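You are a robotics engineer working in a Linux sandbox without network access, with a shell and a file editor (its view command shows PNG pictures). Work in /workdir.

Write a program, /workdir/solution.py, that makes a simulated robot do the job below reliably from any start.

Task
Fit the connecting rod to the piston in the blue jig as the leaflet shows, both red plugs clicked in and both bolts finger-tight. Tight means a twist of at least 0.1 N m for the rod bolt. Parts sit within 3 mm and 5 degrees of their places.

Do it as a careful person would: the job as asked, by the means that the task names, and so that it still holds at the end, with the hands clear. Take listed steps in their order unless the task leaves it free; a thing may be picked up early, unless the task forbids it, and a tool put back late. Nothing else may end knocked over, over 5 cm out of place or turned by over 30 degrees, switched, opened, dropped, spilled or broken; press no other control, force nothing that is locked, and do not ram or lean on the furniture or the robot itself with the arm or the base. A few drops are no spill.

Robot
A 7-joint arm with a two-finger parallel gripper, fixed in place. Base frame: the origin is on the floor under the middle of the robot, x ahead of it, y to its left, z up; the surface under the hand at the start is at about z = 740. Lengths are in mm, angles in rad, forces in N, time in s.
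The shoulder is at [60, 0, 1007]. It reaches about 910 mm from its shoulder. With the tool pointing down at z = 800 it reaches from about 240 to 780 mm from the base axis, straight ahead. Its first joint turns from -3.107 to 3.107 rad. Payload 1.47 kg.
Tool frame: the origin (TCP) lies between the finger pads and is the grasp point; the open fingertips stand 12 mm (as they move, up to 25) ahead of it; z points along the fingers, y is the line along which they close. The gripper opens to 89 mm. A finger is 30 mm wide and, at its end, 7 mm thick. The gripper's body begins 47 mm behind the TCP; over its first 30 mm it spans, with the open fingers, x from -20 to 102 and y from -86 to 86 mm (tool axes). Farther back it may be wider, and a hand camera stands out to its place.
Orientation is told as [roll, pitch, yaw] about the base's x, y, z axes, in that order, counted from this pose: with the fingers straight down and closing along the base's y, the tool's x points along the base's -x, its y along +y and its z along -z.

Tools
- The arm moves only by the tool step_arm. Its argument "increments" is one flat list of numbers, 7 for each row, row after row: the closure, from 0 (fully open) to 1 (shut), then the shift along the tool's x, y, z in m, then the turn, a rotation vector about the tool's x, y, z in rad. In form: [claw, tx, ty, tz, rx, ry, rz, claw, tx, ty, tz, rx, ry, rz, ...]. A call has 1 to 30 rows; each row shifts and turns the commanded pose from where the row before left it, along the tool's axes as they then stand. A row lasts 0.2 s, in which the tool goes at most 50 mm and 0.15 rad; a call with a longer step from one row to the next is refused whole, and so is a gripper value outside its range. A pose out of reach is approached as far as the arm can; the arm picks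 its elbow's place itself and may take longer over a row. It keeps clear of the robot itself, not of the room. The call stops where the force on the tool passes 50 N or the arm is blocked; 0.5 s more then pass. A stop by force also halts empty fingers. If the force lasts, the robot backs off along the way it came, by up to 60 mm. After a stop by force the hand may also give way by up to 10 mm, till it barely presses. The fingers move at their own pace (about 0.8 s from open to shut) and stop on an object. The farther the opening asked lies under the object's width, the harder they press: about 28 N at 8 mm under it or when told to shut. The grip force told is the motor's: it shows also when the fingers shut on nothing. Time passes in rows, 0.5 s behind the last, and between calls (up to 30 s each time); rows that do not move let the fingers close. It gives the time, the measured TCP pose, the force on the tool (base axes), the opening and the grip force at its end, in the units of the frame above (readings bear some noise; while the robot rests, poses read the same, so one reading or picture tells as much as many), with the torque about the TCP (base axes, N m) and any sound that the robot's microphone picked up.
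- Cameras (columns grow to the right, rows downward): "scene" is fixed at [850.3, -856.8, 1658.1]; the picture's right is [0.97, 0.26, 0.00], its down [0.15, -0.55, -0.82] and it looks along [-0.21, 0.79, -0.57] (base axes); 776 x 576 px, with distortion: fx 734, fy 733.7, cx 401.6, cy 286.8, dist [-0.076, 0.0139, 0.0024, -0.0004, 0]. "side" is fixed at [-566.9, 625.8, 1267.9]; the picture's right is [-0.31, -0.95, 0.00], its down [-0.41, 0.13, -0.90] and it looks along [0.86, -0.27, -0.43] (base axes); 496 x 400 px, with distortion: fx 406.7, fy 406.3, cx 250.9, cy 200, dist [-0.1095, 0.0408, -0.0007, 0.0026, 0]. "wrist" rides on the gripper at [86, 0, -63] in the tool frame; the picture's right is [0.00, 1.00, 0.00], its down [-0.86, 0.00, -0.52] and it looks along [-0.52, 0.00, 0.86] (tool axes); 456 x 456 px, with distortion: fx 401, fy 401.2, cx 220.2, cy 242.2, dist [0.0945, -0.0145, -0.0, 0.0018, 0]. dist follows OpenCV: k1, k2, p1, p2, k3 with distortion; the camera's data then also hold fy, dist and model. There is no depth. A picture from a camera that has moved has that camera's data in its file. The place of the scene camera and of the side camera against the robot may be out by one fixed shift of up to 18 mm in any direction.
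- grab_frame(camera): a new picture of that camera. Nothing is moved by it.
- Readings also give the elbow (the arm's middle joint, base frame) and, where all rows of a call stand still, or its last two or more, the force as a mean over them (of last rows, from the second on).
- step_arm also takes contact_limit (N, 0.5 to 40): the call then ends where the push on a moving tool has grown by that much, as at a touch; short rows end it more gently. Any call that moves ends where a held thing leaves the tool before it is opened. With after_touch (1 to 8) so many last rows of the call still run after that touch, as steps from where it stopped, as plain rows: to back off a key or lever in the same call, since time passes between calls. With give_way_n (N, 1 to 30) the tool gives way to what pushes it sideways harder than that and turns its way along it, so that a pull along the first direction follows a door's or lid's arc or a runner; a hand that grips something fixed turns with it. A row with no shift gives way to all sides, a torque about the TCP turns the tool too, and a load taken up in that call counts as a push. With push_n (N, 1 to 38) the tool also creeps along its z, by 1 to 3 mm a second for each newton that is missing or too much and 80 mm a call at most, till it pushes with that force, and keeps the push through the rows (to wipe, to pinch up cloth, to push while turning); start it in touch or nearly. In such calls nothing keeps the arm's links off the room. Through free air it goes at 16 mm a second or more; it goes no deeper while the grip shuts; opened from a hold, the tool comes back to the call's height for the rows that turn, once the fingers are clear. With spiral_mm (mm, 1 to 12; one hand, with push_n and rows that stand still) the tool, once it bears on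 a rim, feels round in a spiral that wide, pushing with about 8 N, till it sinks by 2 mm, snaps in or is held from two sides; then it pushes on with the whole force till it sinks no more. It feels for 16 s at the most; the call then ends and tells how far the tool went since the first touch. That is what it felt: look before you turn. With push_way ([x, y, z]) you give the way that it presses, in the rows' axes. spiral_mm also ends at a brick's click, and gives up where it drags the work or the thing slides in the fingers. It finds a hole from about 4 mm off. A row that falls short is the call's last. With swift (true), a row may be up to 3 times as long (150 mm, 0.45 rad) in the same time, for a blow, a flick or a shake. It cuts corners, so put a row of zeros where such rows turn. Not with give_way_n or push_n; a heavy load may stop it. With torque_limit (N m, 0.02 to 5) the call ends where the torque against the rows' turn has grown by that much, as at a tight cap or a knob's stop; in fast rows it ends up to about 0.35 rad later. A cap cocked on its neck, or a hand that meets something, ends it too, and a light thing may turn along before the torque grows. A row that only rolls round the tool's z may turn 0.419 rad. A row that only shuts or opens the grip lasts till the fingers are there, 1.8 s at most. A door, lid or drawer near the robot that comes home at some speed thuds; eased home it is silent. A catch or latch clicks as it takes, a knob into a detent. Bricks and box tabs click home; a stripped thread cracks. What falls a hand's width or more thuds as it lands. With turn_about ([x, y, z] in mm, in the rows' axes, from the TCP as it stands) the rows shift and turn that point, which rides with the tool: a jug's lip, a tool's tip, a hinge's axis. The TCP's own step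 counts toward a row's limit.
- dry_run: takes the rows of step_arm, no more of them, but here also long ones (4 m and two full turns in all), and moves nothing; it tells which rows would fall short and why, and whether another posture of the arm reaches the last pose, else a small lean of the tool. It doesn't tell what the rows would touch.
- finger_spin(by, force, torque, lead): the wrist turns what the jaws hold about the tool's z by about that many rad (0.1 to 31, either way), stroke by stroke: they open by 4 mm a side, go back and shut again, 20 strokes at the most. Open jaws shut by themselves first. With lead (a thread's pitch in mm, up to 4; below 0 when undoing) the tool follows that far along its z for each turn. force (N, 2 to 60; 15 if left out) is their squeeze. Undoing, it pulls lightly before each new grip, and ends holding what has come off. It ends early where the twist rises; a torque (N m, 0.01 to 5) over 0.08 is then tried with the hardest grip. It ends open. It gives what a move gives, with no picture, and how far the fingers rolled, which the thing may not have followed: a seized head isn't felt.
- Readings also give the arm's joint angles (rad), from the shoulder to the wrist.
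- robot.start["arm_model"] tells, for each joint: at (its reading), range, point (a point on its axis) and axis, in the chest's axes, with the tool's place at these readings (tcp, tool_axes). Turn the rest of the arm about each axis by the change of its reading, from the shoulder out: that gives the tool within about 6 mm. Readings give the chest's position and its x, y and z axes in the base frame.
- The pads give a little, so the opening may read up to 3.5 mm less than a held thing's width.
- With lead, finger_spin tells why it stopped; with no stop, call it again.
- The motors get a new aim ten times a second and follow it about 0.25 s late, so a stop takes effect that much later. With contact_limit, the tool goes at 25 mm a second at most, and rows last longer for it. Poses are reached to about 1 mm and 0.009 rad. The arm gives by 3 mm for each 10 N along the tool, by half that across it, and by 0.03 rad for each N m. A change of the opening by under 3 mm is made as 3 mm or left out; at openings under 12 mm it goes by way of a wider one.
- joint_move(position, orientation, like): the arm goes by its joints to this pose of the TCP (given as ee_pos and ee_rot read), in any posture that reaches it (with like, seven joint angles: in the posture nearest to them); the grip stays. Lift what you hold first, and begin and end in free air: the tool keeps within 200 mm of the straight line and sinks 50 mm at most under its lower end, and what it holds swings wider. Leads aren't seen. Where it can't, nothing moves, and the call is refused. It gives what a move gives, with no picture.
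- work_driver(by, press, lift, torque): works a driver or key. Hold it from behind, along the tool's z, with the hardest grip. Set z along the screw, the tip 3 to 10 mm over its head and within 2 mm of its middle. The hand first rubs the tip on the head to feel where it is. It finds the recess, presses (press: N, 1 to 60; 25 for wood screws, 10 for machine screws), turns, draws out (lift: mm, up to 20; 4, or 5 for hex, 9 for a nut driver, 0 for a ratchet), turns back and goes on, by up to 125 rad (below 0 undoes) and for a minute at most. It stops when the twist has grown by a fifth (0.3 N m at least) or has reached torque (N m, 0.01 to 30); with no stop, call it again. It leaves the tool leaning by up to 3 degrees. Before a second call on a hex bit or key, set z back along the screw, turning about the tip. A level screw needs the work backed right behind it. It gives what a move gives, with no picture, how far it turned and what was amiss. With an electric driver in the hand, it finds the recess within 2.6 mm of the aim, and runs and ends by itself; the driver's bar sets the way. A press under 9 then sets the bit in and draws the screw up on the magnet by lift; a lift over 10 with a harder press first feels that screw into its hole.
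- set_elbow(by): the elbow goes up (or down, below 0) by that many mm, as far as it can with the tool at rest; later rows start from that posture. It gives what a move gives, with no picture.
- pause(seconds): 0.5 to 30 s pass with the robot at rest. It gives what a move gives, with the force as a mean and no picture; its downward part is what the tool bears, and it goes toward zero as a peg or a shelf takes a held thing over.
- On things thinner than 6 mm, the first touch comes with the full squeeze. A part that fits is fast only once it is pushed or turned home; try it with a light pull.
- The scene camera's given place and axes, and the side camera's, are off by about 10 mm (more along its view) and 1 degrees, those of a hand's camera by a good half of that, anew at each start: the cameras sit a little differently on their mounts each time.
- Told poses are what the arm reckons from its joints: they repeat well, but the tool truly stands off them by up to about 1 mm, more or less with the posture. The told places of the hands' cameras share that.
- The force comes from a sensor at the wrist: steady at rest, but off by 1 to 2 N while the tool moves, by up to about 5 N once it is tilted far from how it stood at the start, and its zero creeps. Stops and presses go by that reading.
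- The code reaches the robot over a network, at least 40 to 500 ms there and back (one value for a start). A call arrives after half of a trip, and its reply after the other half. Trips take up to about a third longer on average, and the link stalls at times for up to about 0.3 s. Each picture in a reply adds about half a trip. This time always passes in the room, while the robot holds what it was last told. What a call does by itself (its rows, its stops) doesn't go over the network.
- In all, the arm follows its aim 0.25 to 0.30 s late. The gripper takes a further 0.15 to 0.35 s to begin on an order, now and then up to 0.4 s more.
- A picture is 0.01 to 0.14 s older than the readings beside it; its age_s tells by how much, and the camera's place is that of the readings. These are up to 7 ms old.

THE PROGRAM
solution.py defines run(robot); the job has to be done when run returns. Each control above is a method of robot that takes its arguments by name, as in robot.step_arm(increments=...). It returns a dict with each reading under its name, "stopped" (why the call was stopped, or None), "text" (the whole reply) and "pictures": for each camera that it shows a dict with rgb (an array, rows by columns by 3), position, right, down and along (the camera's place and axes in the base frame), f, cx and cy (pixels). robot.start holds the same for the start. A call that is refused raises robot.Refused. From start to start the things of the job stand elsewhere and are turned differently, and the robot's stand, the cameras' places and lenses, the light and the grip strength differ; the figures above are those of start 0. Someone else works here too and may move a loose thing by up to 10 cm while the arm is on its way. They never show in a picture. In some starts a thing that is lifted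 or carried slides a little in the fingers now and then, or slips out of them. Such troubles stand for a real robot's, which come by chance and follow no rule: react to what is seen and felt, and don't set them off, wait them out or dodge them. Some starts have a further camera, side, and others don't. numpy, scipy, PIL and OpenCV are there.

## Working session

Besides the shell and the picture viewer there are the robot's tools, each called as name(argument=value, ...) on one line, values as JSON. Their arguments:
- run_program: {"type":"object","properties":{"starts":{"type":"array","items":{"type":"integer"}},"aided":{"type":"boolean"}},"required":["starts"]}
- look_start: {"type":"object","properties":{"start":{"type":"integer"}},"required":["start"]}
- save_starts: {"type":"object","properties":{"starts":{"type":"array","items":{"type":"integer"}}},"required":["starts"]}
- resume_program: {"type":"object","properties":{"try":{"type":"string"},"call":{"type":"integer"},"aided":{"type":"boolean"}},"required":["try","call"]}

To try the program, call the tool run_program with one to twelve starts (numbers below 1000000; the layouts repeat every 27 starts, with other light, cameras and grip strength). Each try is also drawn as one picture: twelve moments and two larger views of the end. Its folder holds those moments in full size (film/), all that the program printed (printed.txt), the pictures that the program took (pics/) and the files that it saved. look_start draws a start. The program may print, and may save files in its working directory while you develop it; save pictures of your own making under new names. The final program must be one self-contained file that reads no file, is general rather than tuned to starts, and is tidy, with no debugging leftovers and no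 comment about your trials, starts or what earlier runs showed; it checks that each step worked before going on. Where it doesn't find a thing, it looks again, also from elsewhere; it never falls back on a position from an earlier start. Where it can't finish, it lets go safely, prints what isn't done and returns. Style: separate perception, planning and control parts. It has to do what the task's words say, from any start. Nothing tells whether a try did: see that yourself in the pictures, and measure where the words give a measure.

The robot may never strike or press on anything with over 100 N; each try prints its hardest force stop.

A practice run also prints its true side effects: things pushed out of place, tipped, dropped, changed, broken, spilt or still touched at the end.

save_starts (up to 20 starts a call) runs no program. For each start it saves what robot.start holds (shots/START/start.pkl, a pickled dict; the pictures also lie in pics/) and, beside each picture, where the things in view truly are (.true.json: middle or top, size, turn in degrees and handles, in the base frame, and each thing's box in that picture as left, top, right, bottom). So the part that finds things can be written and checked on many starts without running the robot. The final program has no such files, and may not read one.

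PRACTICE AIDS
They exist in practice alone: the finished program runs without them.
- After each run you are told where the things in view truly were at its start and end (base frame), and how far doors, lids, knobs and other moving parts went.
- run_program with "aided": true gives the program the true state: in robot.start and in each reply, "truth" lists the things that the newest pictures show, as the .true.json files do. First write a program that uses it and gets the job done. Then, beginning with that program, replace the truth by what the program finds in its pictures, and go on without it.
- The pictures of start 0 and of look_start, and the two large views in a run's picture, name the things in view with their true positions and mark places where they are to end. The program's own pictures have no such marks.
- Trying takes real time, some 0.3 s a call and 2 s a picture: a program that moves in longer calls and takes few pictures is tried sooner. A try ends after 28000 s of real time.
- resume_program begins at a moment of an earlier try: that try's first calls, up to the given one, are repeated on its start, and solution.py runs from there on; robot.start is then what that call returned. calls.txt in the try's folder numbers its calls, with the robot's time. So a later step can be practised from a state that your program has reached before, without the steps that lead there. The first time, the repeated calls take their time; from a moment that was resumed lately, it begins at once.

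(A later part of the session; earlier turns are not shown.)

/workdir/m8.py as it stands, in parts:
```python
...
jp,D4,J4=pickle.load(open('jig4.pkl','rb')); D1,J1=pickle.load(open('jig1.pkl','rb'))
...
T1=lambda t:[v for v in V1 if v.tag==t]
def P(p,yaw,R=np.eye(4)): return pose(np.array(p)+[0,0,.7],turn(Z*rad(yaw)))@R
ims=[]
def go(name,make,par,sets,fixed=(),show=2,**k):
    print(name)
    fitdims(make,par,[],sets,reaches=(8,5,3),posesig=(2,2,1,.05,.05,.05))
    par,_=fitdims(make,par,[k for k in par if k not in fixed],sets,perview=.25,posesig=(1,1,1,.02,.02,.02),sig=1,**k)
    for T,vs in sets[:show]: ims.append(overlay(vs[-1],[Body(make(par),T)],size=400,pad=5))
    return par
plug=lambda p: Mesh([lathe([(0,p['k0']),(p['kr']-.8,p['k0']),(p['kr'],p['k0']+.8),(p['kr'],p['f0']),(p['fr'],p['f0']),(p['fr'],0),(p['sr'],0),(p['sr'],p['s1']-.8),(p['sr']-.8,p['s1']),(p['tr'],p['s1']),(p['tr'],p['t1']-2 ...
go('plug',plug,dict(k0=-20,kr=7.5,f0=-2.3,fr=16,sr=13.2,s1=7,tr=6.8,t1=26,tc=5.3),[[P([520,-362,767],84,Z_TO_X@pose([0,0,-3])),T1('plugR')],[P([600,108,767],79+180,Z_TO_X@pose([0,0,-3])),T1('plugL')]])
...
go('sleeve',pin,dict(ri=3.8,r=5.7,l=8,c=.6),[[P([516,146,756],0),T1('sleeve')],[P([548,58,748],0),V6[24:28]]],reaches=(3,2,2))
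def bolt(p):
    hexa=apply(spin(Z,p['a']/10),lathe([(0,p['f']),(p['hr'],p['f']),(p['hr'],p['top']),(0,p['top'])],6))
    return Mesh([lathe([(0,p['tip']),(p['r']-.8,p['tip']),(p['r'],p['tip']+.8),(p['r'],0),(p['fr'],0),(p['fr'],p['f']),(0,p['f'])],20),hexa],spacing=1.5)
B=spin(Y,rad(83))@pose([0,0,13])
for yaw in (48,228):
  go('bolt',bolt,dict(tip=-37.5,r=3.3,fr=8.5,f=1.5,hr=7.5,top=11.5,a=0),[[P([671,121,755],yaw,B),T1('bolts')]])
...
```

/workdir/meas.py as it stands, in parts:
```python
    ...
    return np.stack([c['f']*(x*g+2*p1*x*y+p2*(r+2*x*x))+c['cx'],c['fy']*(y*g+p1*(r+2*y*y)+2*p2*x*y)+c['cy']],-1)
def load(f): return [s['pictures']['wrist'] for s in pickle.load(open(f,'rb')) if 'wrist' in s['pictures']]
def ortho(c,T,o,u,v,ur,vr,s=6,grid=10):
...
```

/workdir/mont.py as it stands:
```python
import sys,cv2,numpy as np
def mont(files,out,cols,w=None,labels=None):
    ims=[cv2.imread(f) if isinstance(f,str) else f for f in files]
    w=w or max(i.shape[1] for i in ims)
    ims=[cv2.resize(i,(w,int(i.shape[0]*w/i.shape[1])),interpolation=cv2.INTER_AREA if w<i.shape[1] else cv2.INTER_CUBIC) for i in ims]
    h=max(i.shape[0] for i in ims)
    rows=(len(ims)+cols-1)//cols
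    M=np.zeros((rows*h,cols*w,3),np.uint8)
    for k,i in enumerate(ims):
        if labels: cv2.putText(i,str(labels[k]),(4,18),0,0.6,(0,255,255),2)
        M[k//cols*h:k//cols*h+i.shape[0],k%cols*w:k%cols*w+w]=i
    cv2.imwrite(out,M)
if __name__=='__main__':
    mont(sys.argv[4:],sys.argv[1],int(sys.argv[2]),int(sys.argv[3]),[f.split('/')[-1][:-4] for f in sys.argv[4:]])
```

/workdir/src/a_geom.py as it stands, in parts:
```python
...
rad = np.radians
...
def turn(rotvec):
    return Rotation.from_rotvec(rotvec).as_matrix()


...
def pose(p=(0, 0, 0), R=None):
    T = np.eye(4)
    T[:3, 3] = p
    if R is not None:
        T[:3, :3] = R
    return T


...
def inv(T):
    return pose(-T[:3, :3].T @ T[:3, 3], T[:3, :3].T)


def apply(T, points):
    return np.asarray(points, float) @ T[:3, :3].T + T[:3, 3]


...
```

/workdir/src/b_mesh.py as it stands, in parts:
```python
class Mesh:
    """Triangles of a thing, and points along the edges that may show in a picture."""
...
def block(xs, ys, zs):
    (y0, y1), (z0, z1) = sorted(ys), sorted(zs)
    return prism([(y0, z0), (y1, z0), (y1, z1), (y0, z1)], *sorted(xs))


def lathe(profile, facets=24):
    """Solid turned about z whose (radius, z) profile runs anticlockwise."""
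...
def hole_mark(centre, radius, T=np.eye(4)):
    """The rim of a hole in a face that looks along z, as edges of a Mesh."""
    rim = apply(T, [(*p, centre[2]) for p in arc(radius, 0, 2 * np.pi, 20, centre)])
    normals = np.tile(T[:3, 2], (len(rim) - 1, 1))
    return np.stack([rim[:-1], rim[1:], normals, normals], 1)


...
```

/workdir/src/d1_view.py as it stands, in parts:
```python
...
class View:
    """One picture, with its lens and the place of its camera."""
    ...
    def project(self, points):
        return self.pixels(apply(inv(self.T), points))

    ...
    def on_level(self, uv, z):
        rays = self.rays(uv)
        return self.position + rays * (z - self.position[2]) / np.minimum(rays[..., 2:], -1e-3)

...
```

View /workdir/v/a.png

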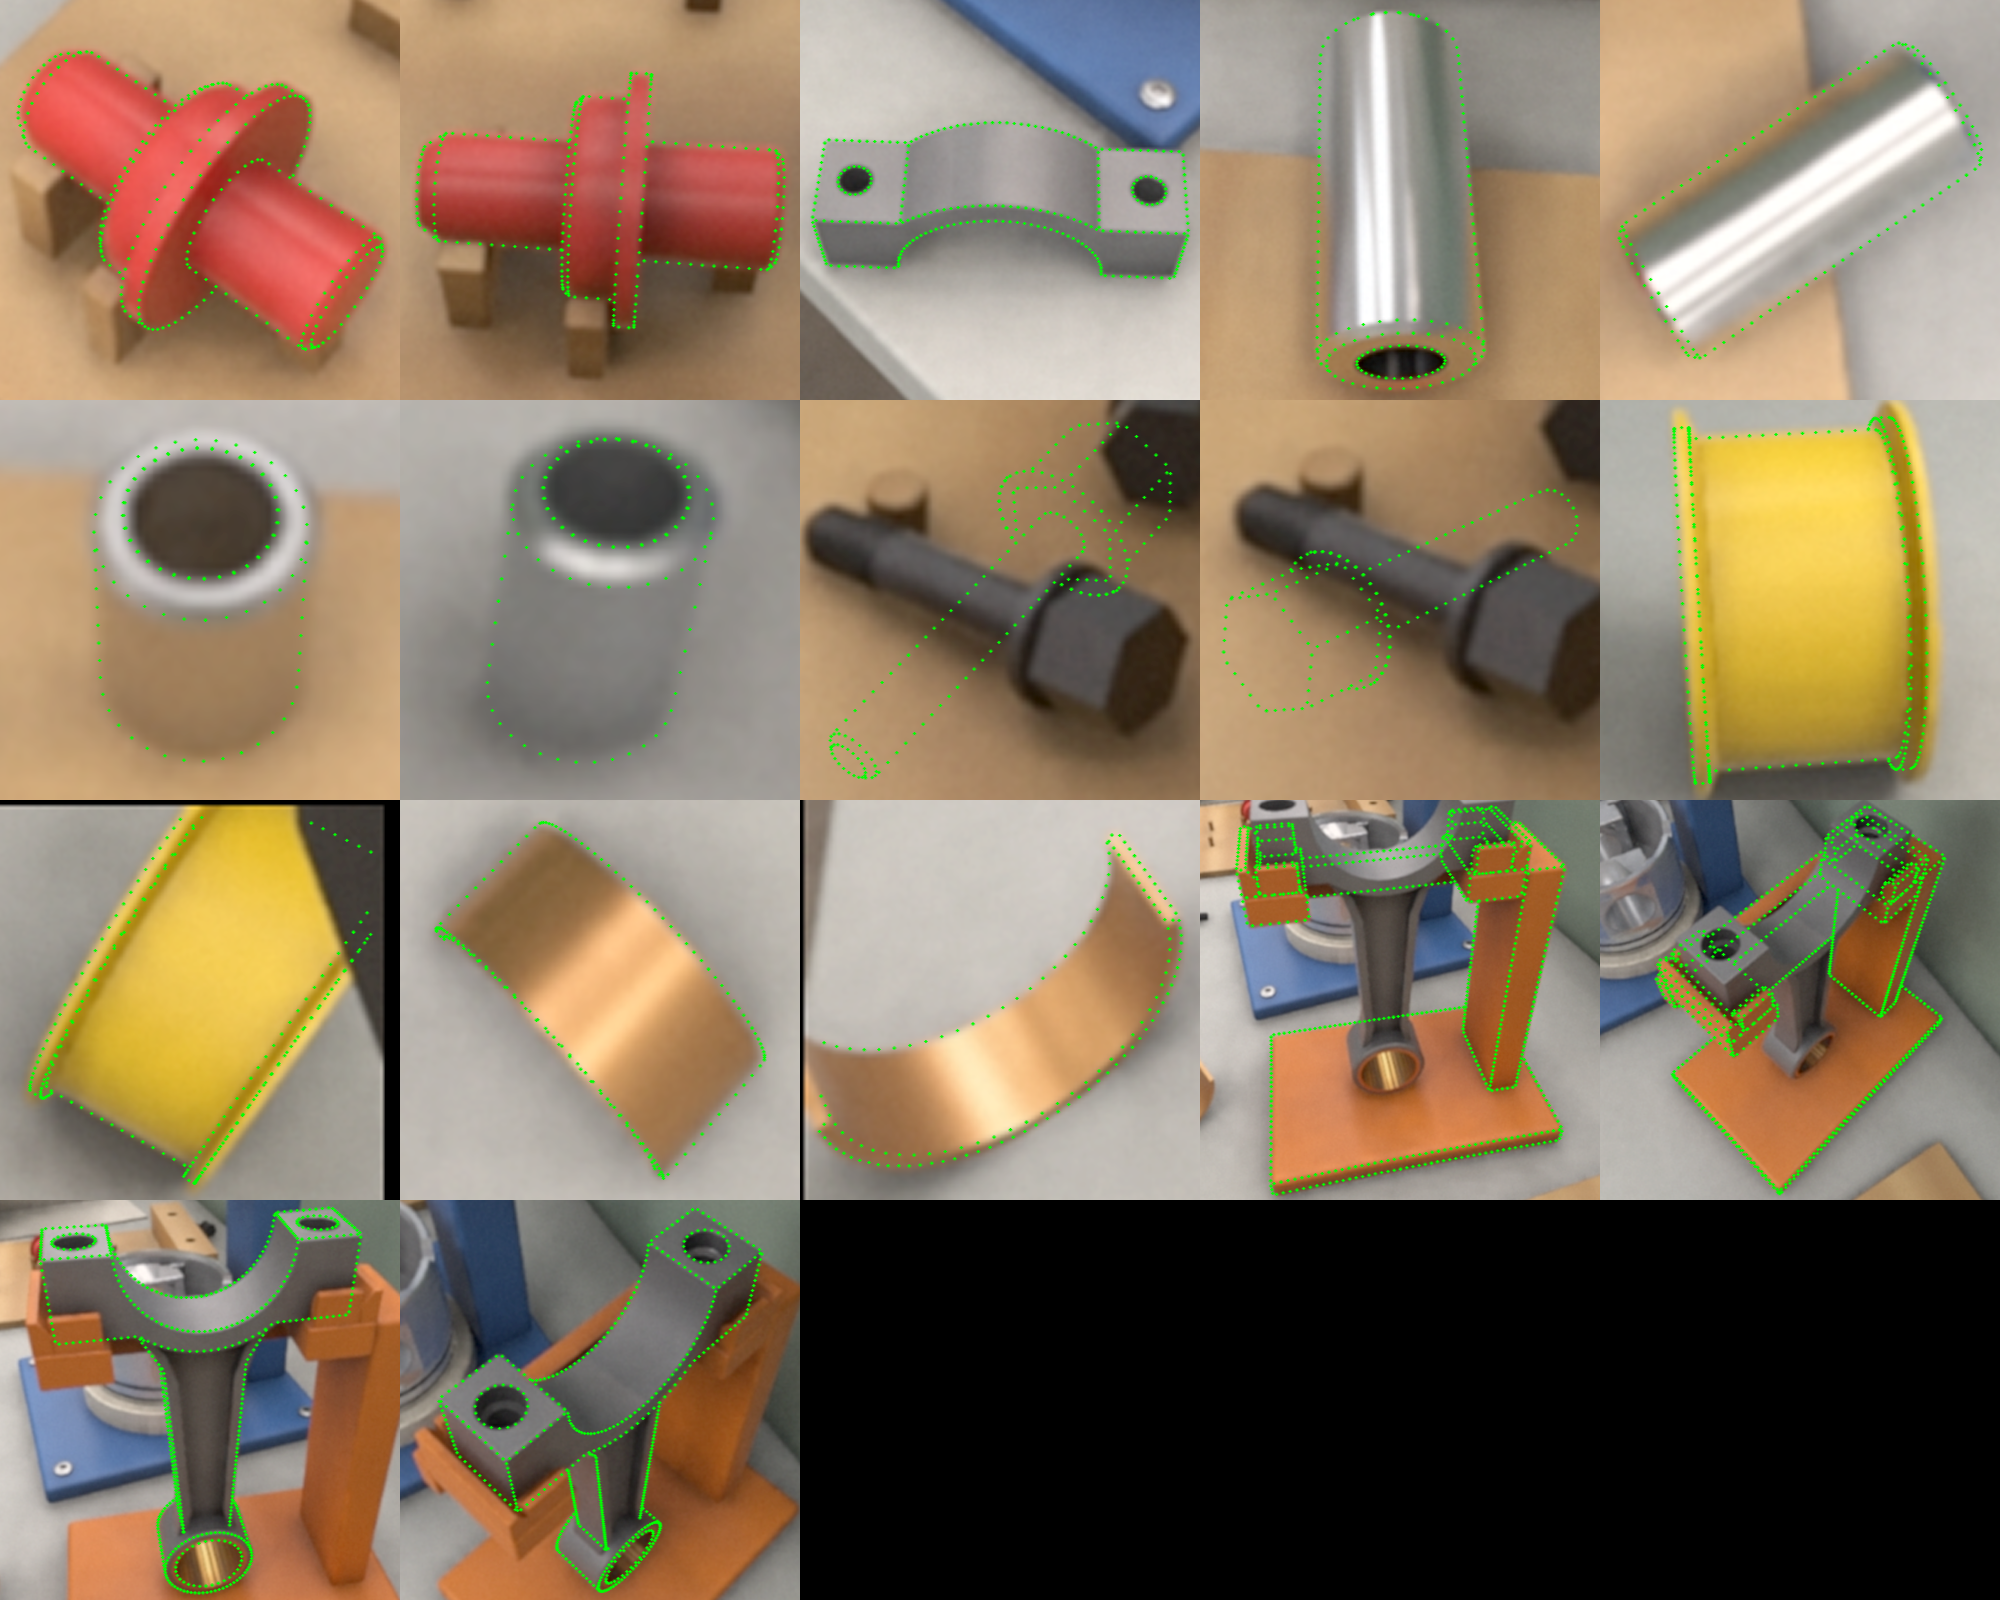

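```bash
cd /workdir; cat > m9.py <<'E'
exec(open('m8.py').read().split("plug=lambda")[0])
src=open('m8.py').read(); exec(src[src.index('def bolt'):src.index('for yaw in')])
for yaw in (138,318):
  go('bolt',bolt,dict(tip=-37.5,r=3.3,fr=8.5,f=1.5,hr=7.5,top=11.5,a=0),[[P([671,121,755],yaw,B),T1('bolts')]])
import meas
def O(v,F,*a,**k):
    c=dict(rgb=v.rgb,f=v.focal[0],fy=v.focal[1],cx=v.centre[0],cy=v.centre[1],dist=v.dist); return meas.ortho(c,inv(F)@v.T,*a,**k)
W=P([466,176,740],-94); N=P([500,-309,740],-92)
o=[O(V6[26],W,[0,0,8],X,Y,(-100,100),(-130,130),2.5,20),O(V6[29],W,[0,0,8],X,Y,(-100,100),(-130,130),2.5,20),O(V6[13],N,[0,0,8],X,Y,(-100,100),(-130,130),2.5,20),O(V6[19],N,[0,0,8],X,Y,(-100,100),(-130,130),2.5,20)]
F=T1('fingers')
for i in (0,3,6): ims.append(cv2.resize(np.clip(255*(F[i].rgb[230:,:,::-1]/255.)**.5,0,255).astype(np.uint8),None,fx=1.5,fy=1.5))
mont(o+ims,'v/a.png',4,500)
# wall / bench edges in the jig frame
for v,J in ((V6[1],J4),(V6[0],J4),(V7[10],J4),(V7[23],J4)):
    col=v.rgb[:,60 if v is not V7[23] else 420].astype(float); g=np.abs(np.diff(col.sum(1))); 
    print([(apply(inv(J),v.on_level([60 if v is not V7[23] else 420,r+.5],740.5)).round()[:2].tolist(),int(g[r])) for r in np.argsort(-g)[:6]])
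E
python3 m9.py | grep -v -E '^  (perview)'
```

```text
bolt
score 0.100 
  pose [661.3  127.93 757.86] [  43.28   78.8  -175.83]
score 0.118 tip=-37.45(0.30) r=2.35(0.07) fr=8.21(0.15) f=1.28(0.32) hr=7.20(0.14) top=11.99(0.32) a=-0.03(0.32)
  pose [661.39 127.63 758.09] [  45.3    78.44 -175.69]
bolt
score 0.279 
  pose [680.79 112.88 756.81] [ -59.84   74.65 -102.37]
score 0.450 tip=-37.68(0.15) r=3.67(0.04) fr=8.26(0.08) f=0.03(0.13) hr=7.64(0.06) top=10.90(0.12) a=-2.73(0.24)
  pose [681.28 112.45 756.57] [ -62.26   74.53 -105.01]
[([159.0, 157.0], 64), ([159.0, 159.0], 42), ([112.0, -77.0], 37), ([159.0, 156.0], 35), ([112.0, -78.0], 33), ([141.0, 63.0], 27)]
[([146.0, -167.0], 134), ([146.0, -166.0], 101), ([145.0, -172.0], 95), ([146.0, -167.0], 79), ([145.0, -171.0], 70), ([145.0, -173.0], 62)]
[([-143.0, -173.0], 156), ([-133.0, -18.0], 152), ([-143.0, -173.0], 139), ([-134.0, -33.0], 120), ([-133.0, -19.0], 109), ([-133.0, -17.0], 104)]
[([350.0, -172.0], 159), ([350.0, -174.0], 130), ([288.0, 68.0], 93), ([349.0, -171.0], 61), ([288.0, 67.0], 59), ([288.0, 69.0], 37)]
```

View /workdir/v/a.png

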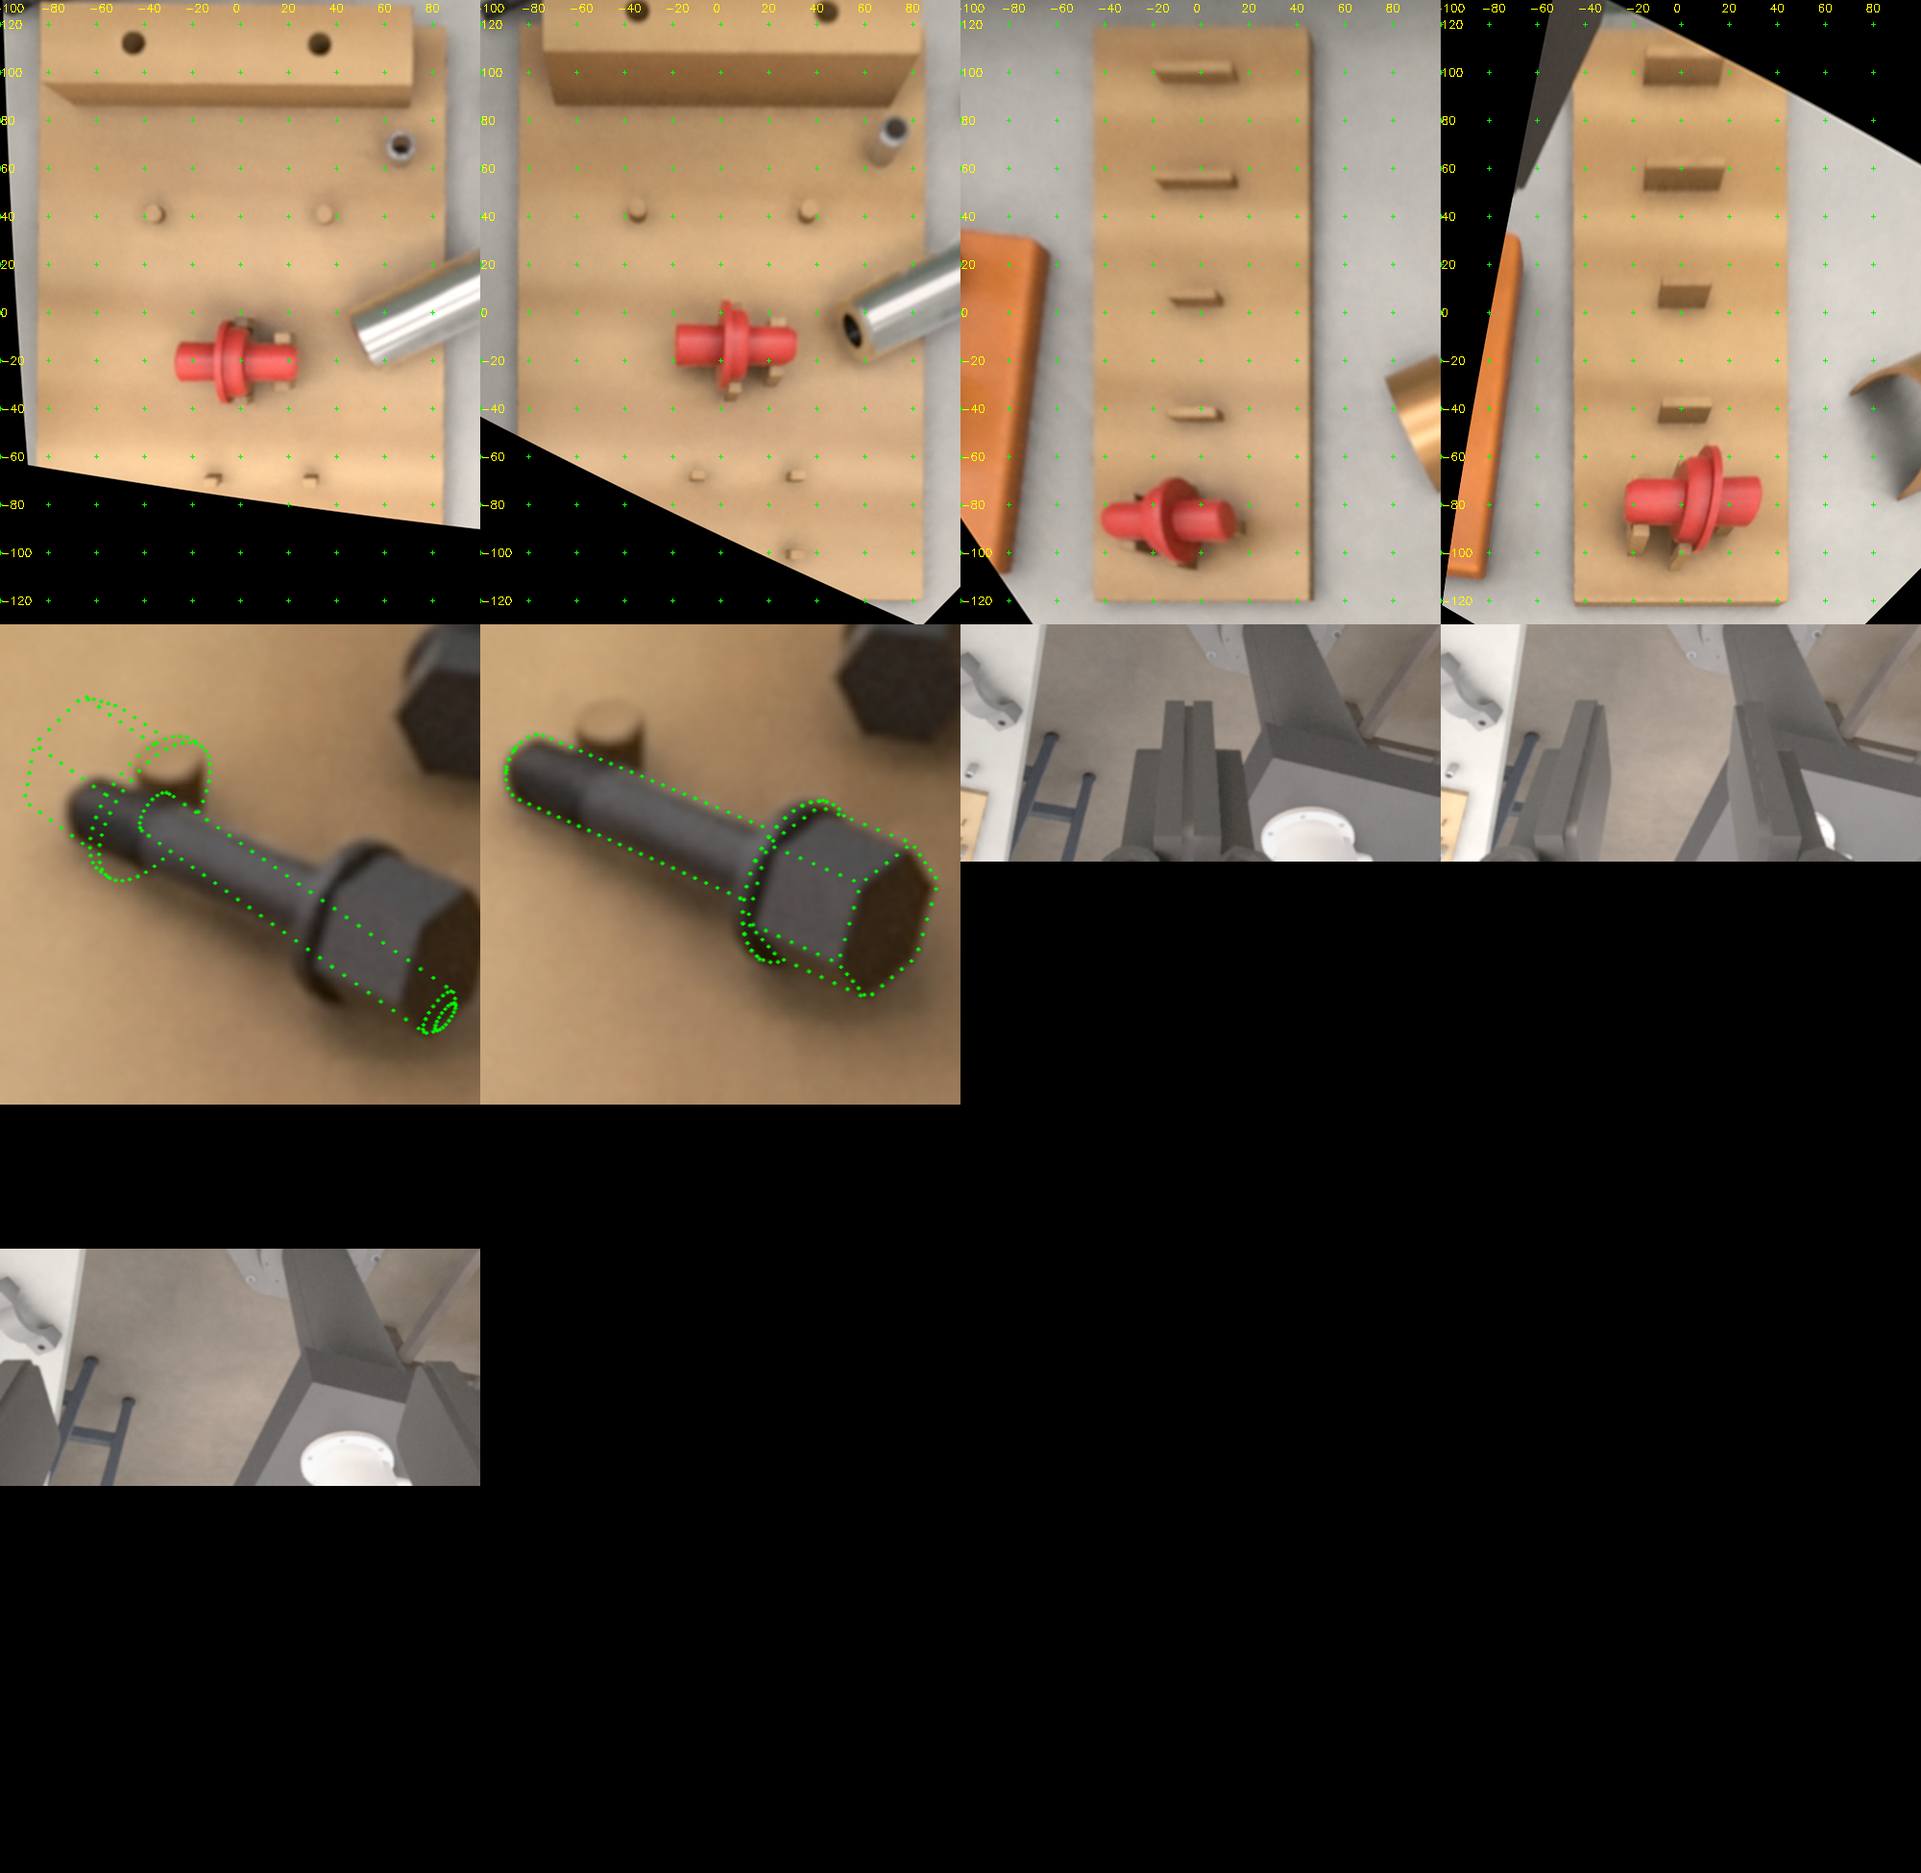

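```bash
cd /workdir; cat > m10.py <<'E'
exec(open('m8.py').read().split("plug=lambda")[0])
import meas,json,os
def O(v,F,*a,**k):
    c=dict(rgb=np.clip(255*(v.rgb/255.)**.6,0,255).astype(np.uint8),f=v.focal[0],fy=v.focal[1],cx=v.centre[0],cy=v.centre[1],dist=v.dist); return meas.ortho(c,inv(F)@v.T,*a,**k)
def cradle(p,F):
    return [apply(F,x) for s in(1,-1) for x in (block((p['a0'],p['a1']),(s*p['ay0'],s*p['ay1']),(8,p['ah'])),block((p['b0'],p['b1']),(s*p['by0'],s*p['by1']),(8,p['bh'])))]+[apply(F,block((p['c0'],p['c1']),(-p['cy'],p['cy']),(8,p['ch'])))]
cp=dict(a0=0,a1=5,ay0=13,ay1=17,ah=22,b0=15,b1=21,by0=7,by1=11,bh=24,c0=-20,c1=-14,cy=3,ch=19)
def wide(p):
    return Mesh([block((-85,85),(-120,120),(0,8)),block((-p['bx'],p['bx']),(p['y0'],p['y1']),(8,38))]+[lathe([(0,8),(p['pr'],8),(p['pr'],p['ph']),(0,p['ph'])],12)+[s*p['px'],p['py'],0] for s in(1,-1)]+
      [block((x-p['w'],x+p['w']),(y-p['d'],y+p['d']),(8,p['h'])) for x in(p['x0'],p['x1']) for y in (p['u0'],p['u1'])]+cradle(p,pose([0,p['cy0'],0])),[hole_mark((s*p['hx'],100,38),p['hr']) for s in(1,-1)],spacing=2)
def narrow(p):
    return Mesh([block((-45,45),(-120,120),(0,8))]+[block((-p[w],p[w]),(p[y]-p['d'],p[y]+p['d']),(8,p[h])) for w,y,h in (('w0','y0','h0'),('w0','y1','h0'),('w1','y2','h1'),('w1','y3','h1'))]+cradle(p,pose([0,p['cy0'],0],turn(Z*np.pi))),spacing=2)
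go('wide',wide,dict(bx=70,y0=86,y1=114,pr=3.5,ph=15,px=35,py=40,w=3,d=2,h=20,x0=-10,x1=30,u0=-69,u1=-101,cy0=-20,hx=36,hr=4.5,**cp),[[P([466,176,740],-94),V6[24:30]],[P([620,110,740],-94),T1('plugL')+T1('sleeve')+T1('bolts')+T1('pin')[1:]]],reaches=(6,4,3,2))
go('narrow',narrow,dict(w0=16,w1=10,y0=97,y1=53,y2=4,y3=-44,d=2,h0=16,h1=16,cy0=-90,**cp),[[P([500,-309,740],-92),V6[12:17]+V6[18:20]+V7[23:25]],[P([610,-371,740],-96),T1('plugR')]],reaches=(6,4,3,2))
F=T1('fingers')
o=[O(F[5],F[5].tool,[0,F[5].opening/2,0],X,Z,(-25,25),(-20,30),8,5),O(F[4],F[4].tool,[0,F[4].opening/2,0],X,Z,(-25,25),(-20,30),8,5),O(F[0],F[0].tool,[15,0,0],Y,Z,(-25,25),(-20,30),8,5),O(F[2],F[2].tool,[15,0,0],Y,Z,(-10,40),(-20,30),8,5)]
mont(ims+o,'v/a.png',4,480)
print([v.opening for v in F])
# room edges drawn over scene pictures
out=[]
for i in (4,22,3,5):
    d=pickle.load(open(f'shots/{i}/start.pkl','rb')); v=View(d['pictures']['scene']); t=[x for x in json.load(open(f'shots/{i}/pics/000_scene.true.json'))['things'] if x['name']=='bare piston'][0]
    J=pose([*t['centre'][:2],740],turn(Z*rad(t['yaw']))); im=v.rgb[...,::-1].copy(); print(i,apply(inv(J),v.position).round())
    for (y,z,col) in ((158,0,(0,255,0)),(-172,0,(0,255,0)),(160,400,(0,0,255)),(160,500,(0,255,255)),(160,600,(255,0,0)),(120,500,(255,0,255))):
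        for p in v.project(apply(J,[(x,y,z) for x in range(-900,800,25)])): cv2.circle(im,tuple(int(q) for q in p),1,col,-1)
    for x in (-900,-800,-700,600,700): cv2.putText(im,str(x),tuple(int(q) for q in v.project(apply(J,[x,0,0]))),0,.35,(0,0,255))
    out.append(im)
mont(out,'v/b.png',2)
E
python3 m10.py | grep -v -E '^  (perview)'
```

```text
wide
score 0.285 
  pose [466.2  175.39 740.02] [  0.15   0.16 -94.41]
  pose [620.19 110.19 740.25] [  0.02  -0.01 -94.3 ]
score 0.449 bx=70.16(0.02) y0=85.46(0.03) y1=115.56(0.05) pr=3.63(0.02) ph=14.63(0.06) px=35.08(0.02) py=40.13(0.04) w=2.84(0.02) d=1.81(0.02) h=18.96(0.05) x0=-10.02(0.03) x1=30.15(0.03) u0=-69.13(0.03) u1=-101.27(0.03) cy0=-19.94(0.03) hx=35.13(0.05) hr=4.45(0.04) a0=1.16(0.04) a1=5.84(0.03) ay0=13.97(0.03) ay1=17.55(0.02) ah=24.64(0.06) b0=17.18(0.03) b1=22.91(0.03) by0=7.74(0.03) by1=11.30(0.02) bh=25.84(0.05) c0=-18.99(0.05) c1=-13.12(0.08) cy=2.84(0.04) ch=18.81(0.13)
  pose [466.51 175.5  739.77] [  0.11   0.04 -94.37]
  pose [620.12 110.33 740.27] [  0.13  -0.05 -94.29]
narrow
score 0.406 
  pose [ 499.82 -308.86  740.14] [ -0.17  -0.07 -91.9 ]
  pose [ 610.63 -362.62  740.64] [  0.07  -0.4  -88.68]
score 0.518 w0=15.91(0.07) w1=9.87(0.04) y0=97.61(0.07) y1=53.63(0.06) y2=4.47(0.04) y3=-43.77(0.03) d=1.84(0.02) h0=14.81(0.07) h1=16.36(0.06) cy0=-89.97(0.03) a0=1.15(0.06) a1=5.86(0.06) ay0=13.92(0.06) ay1=17.53(0.04) ah=24.61(0.11) b0=17.18(0.05) b1=22.91(0.06) by0=7.48(0.04) by1=11.30(0.04) bh=25.95(0.09) c0=-19.01(0.06) c1=-11.78(0.11) cy=3.03(0.06) ch=16.57(0.15)
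  pose [ 499.8  -308.66  739.4 ] [ -0.01   0.09 -91.89]
  pose [ 610.29 -362.39  739.79] [  0.16  -0.19 -88.68]
[0.0, 13.9, 24.1, 34.0, 50.0, 70.0, 88.7]
4 [-1145.   -12.  1125.]
22 [ 705. -126. 1358.]
3 [-854. -611.  706.]
5 [-336. -559.  542.]
```

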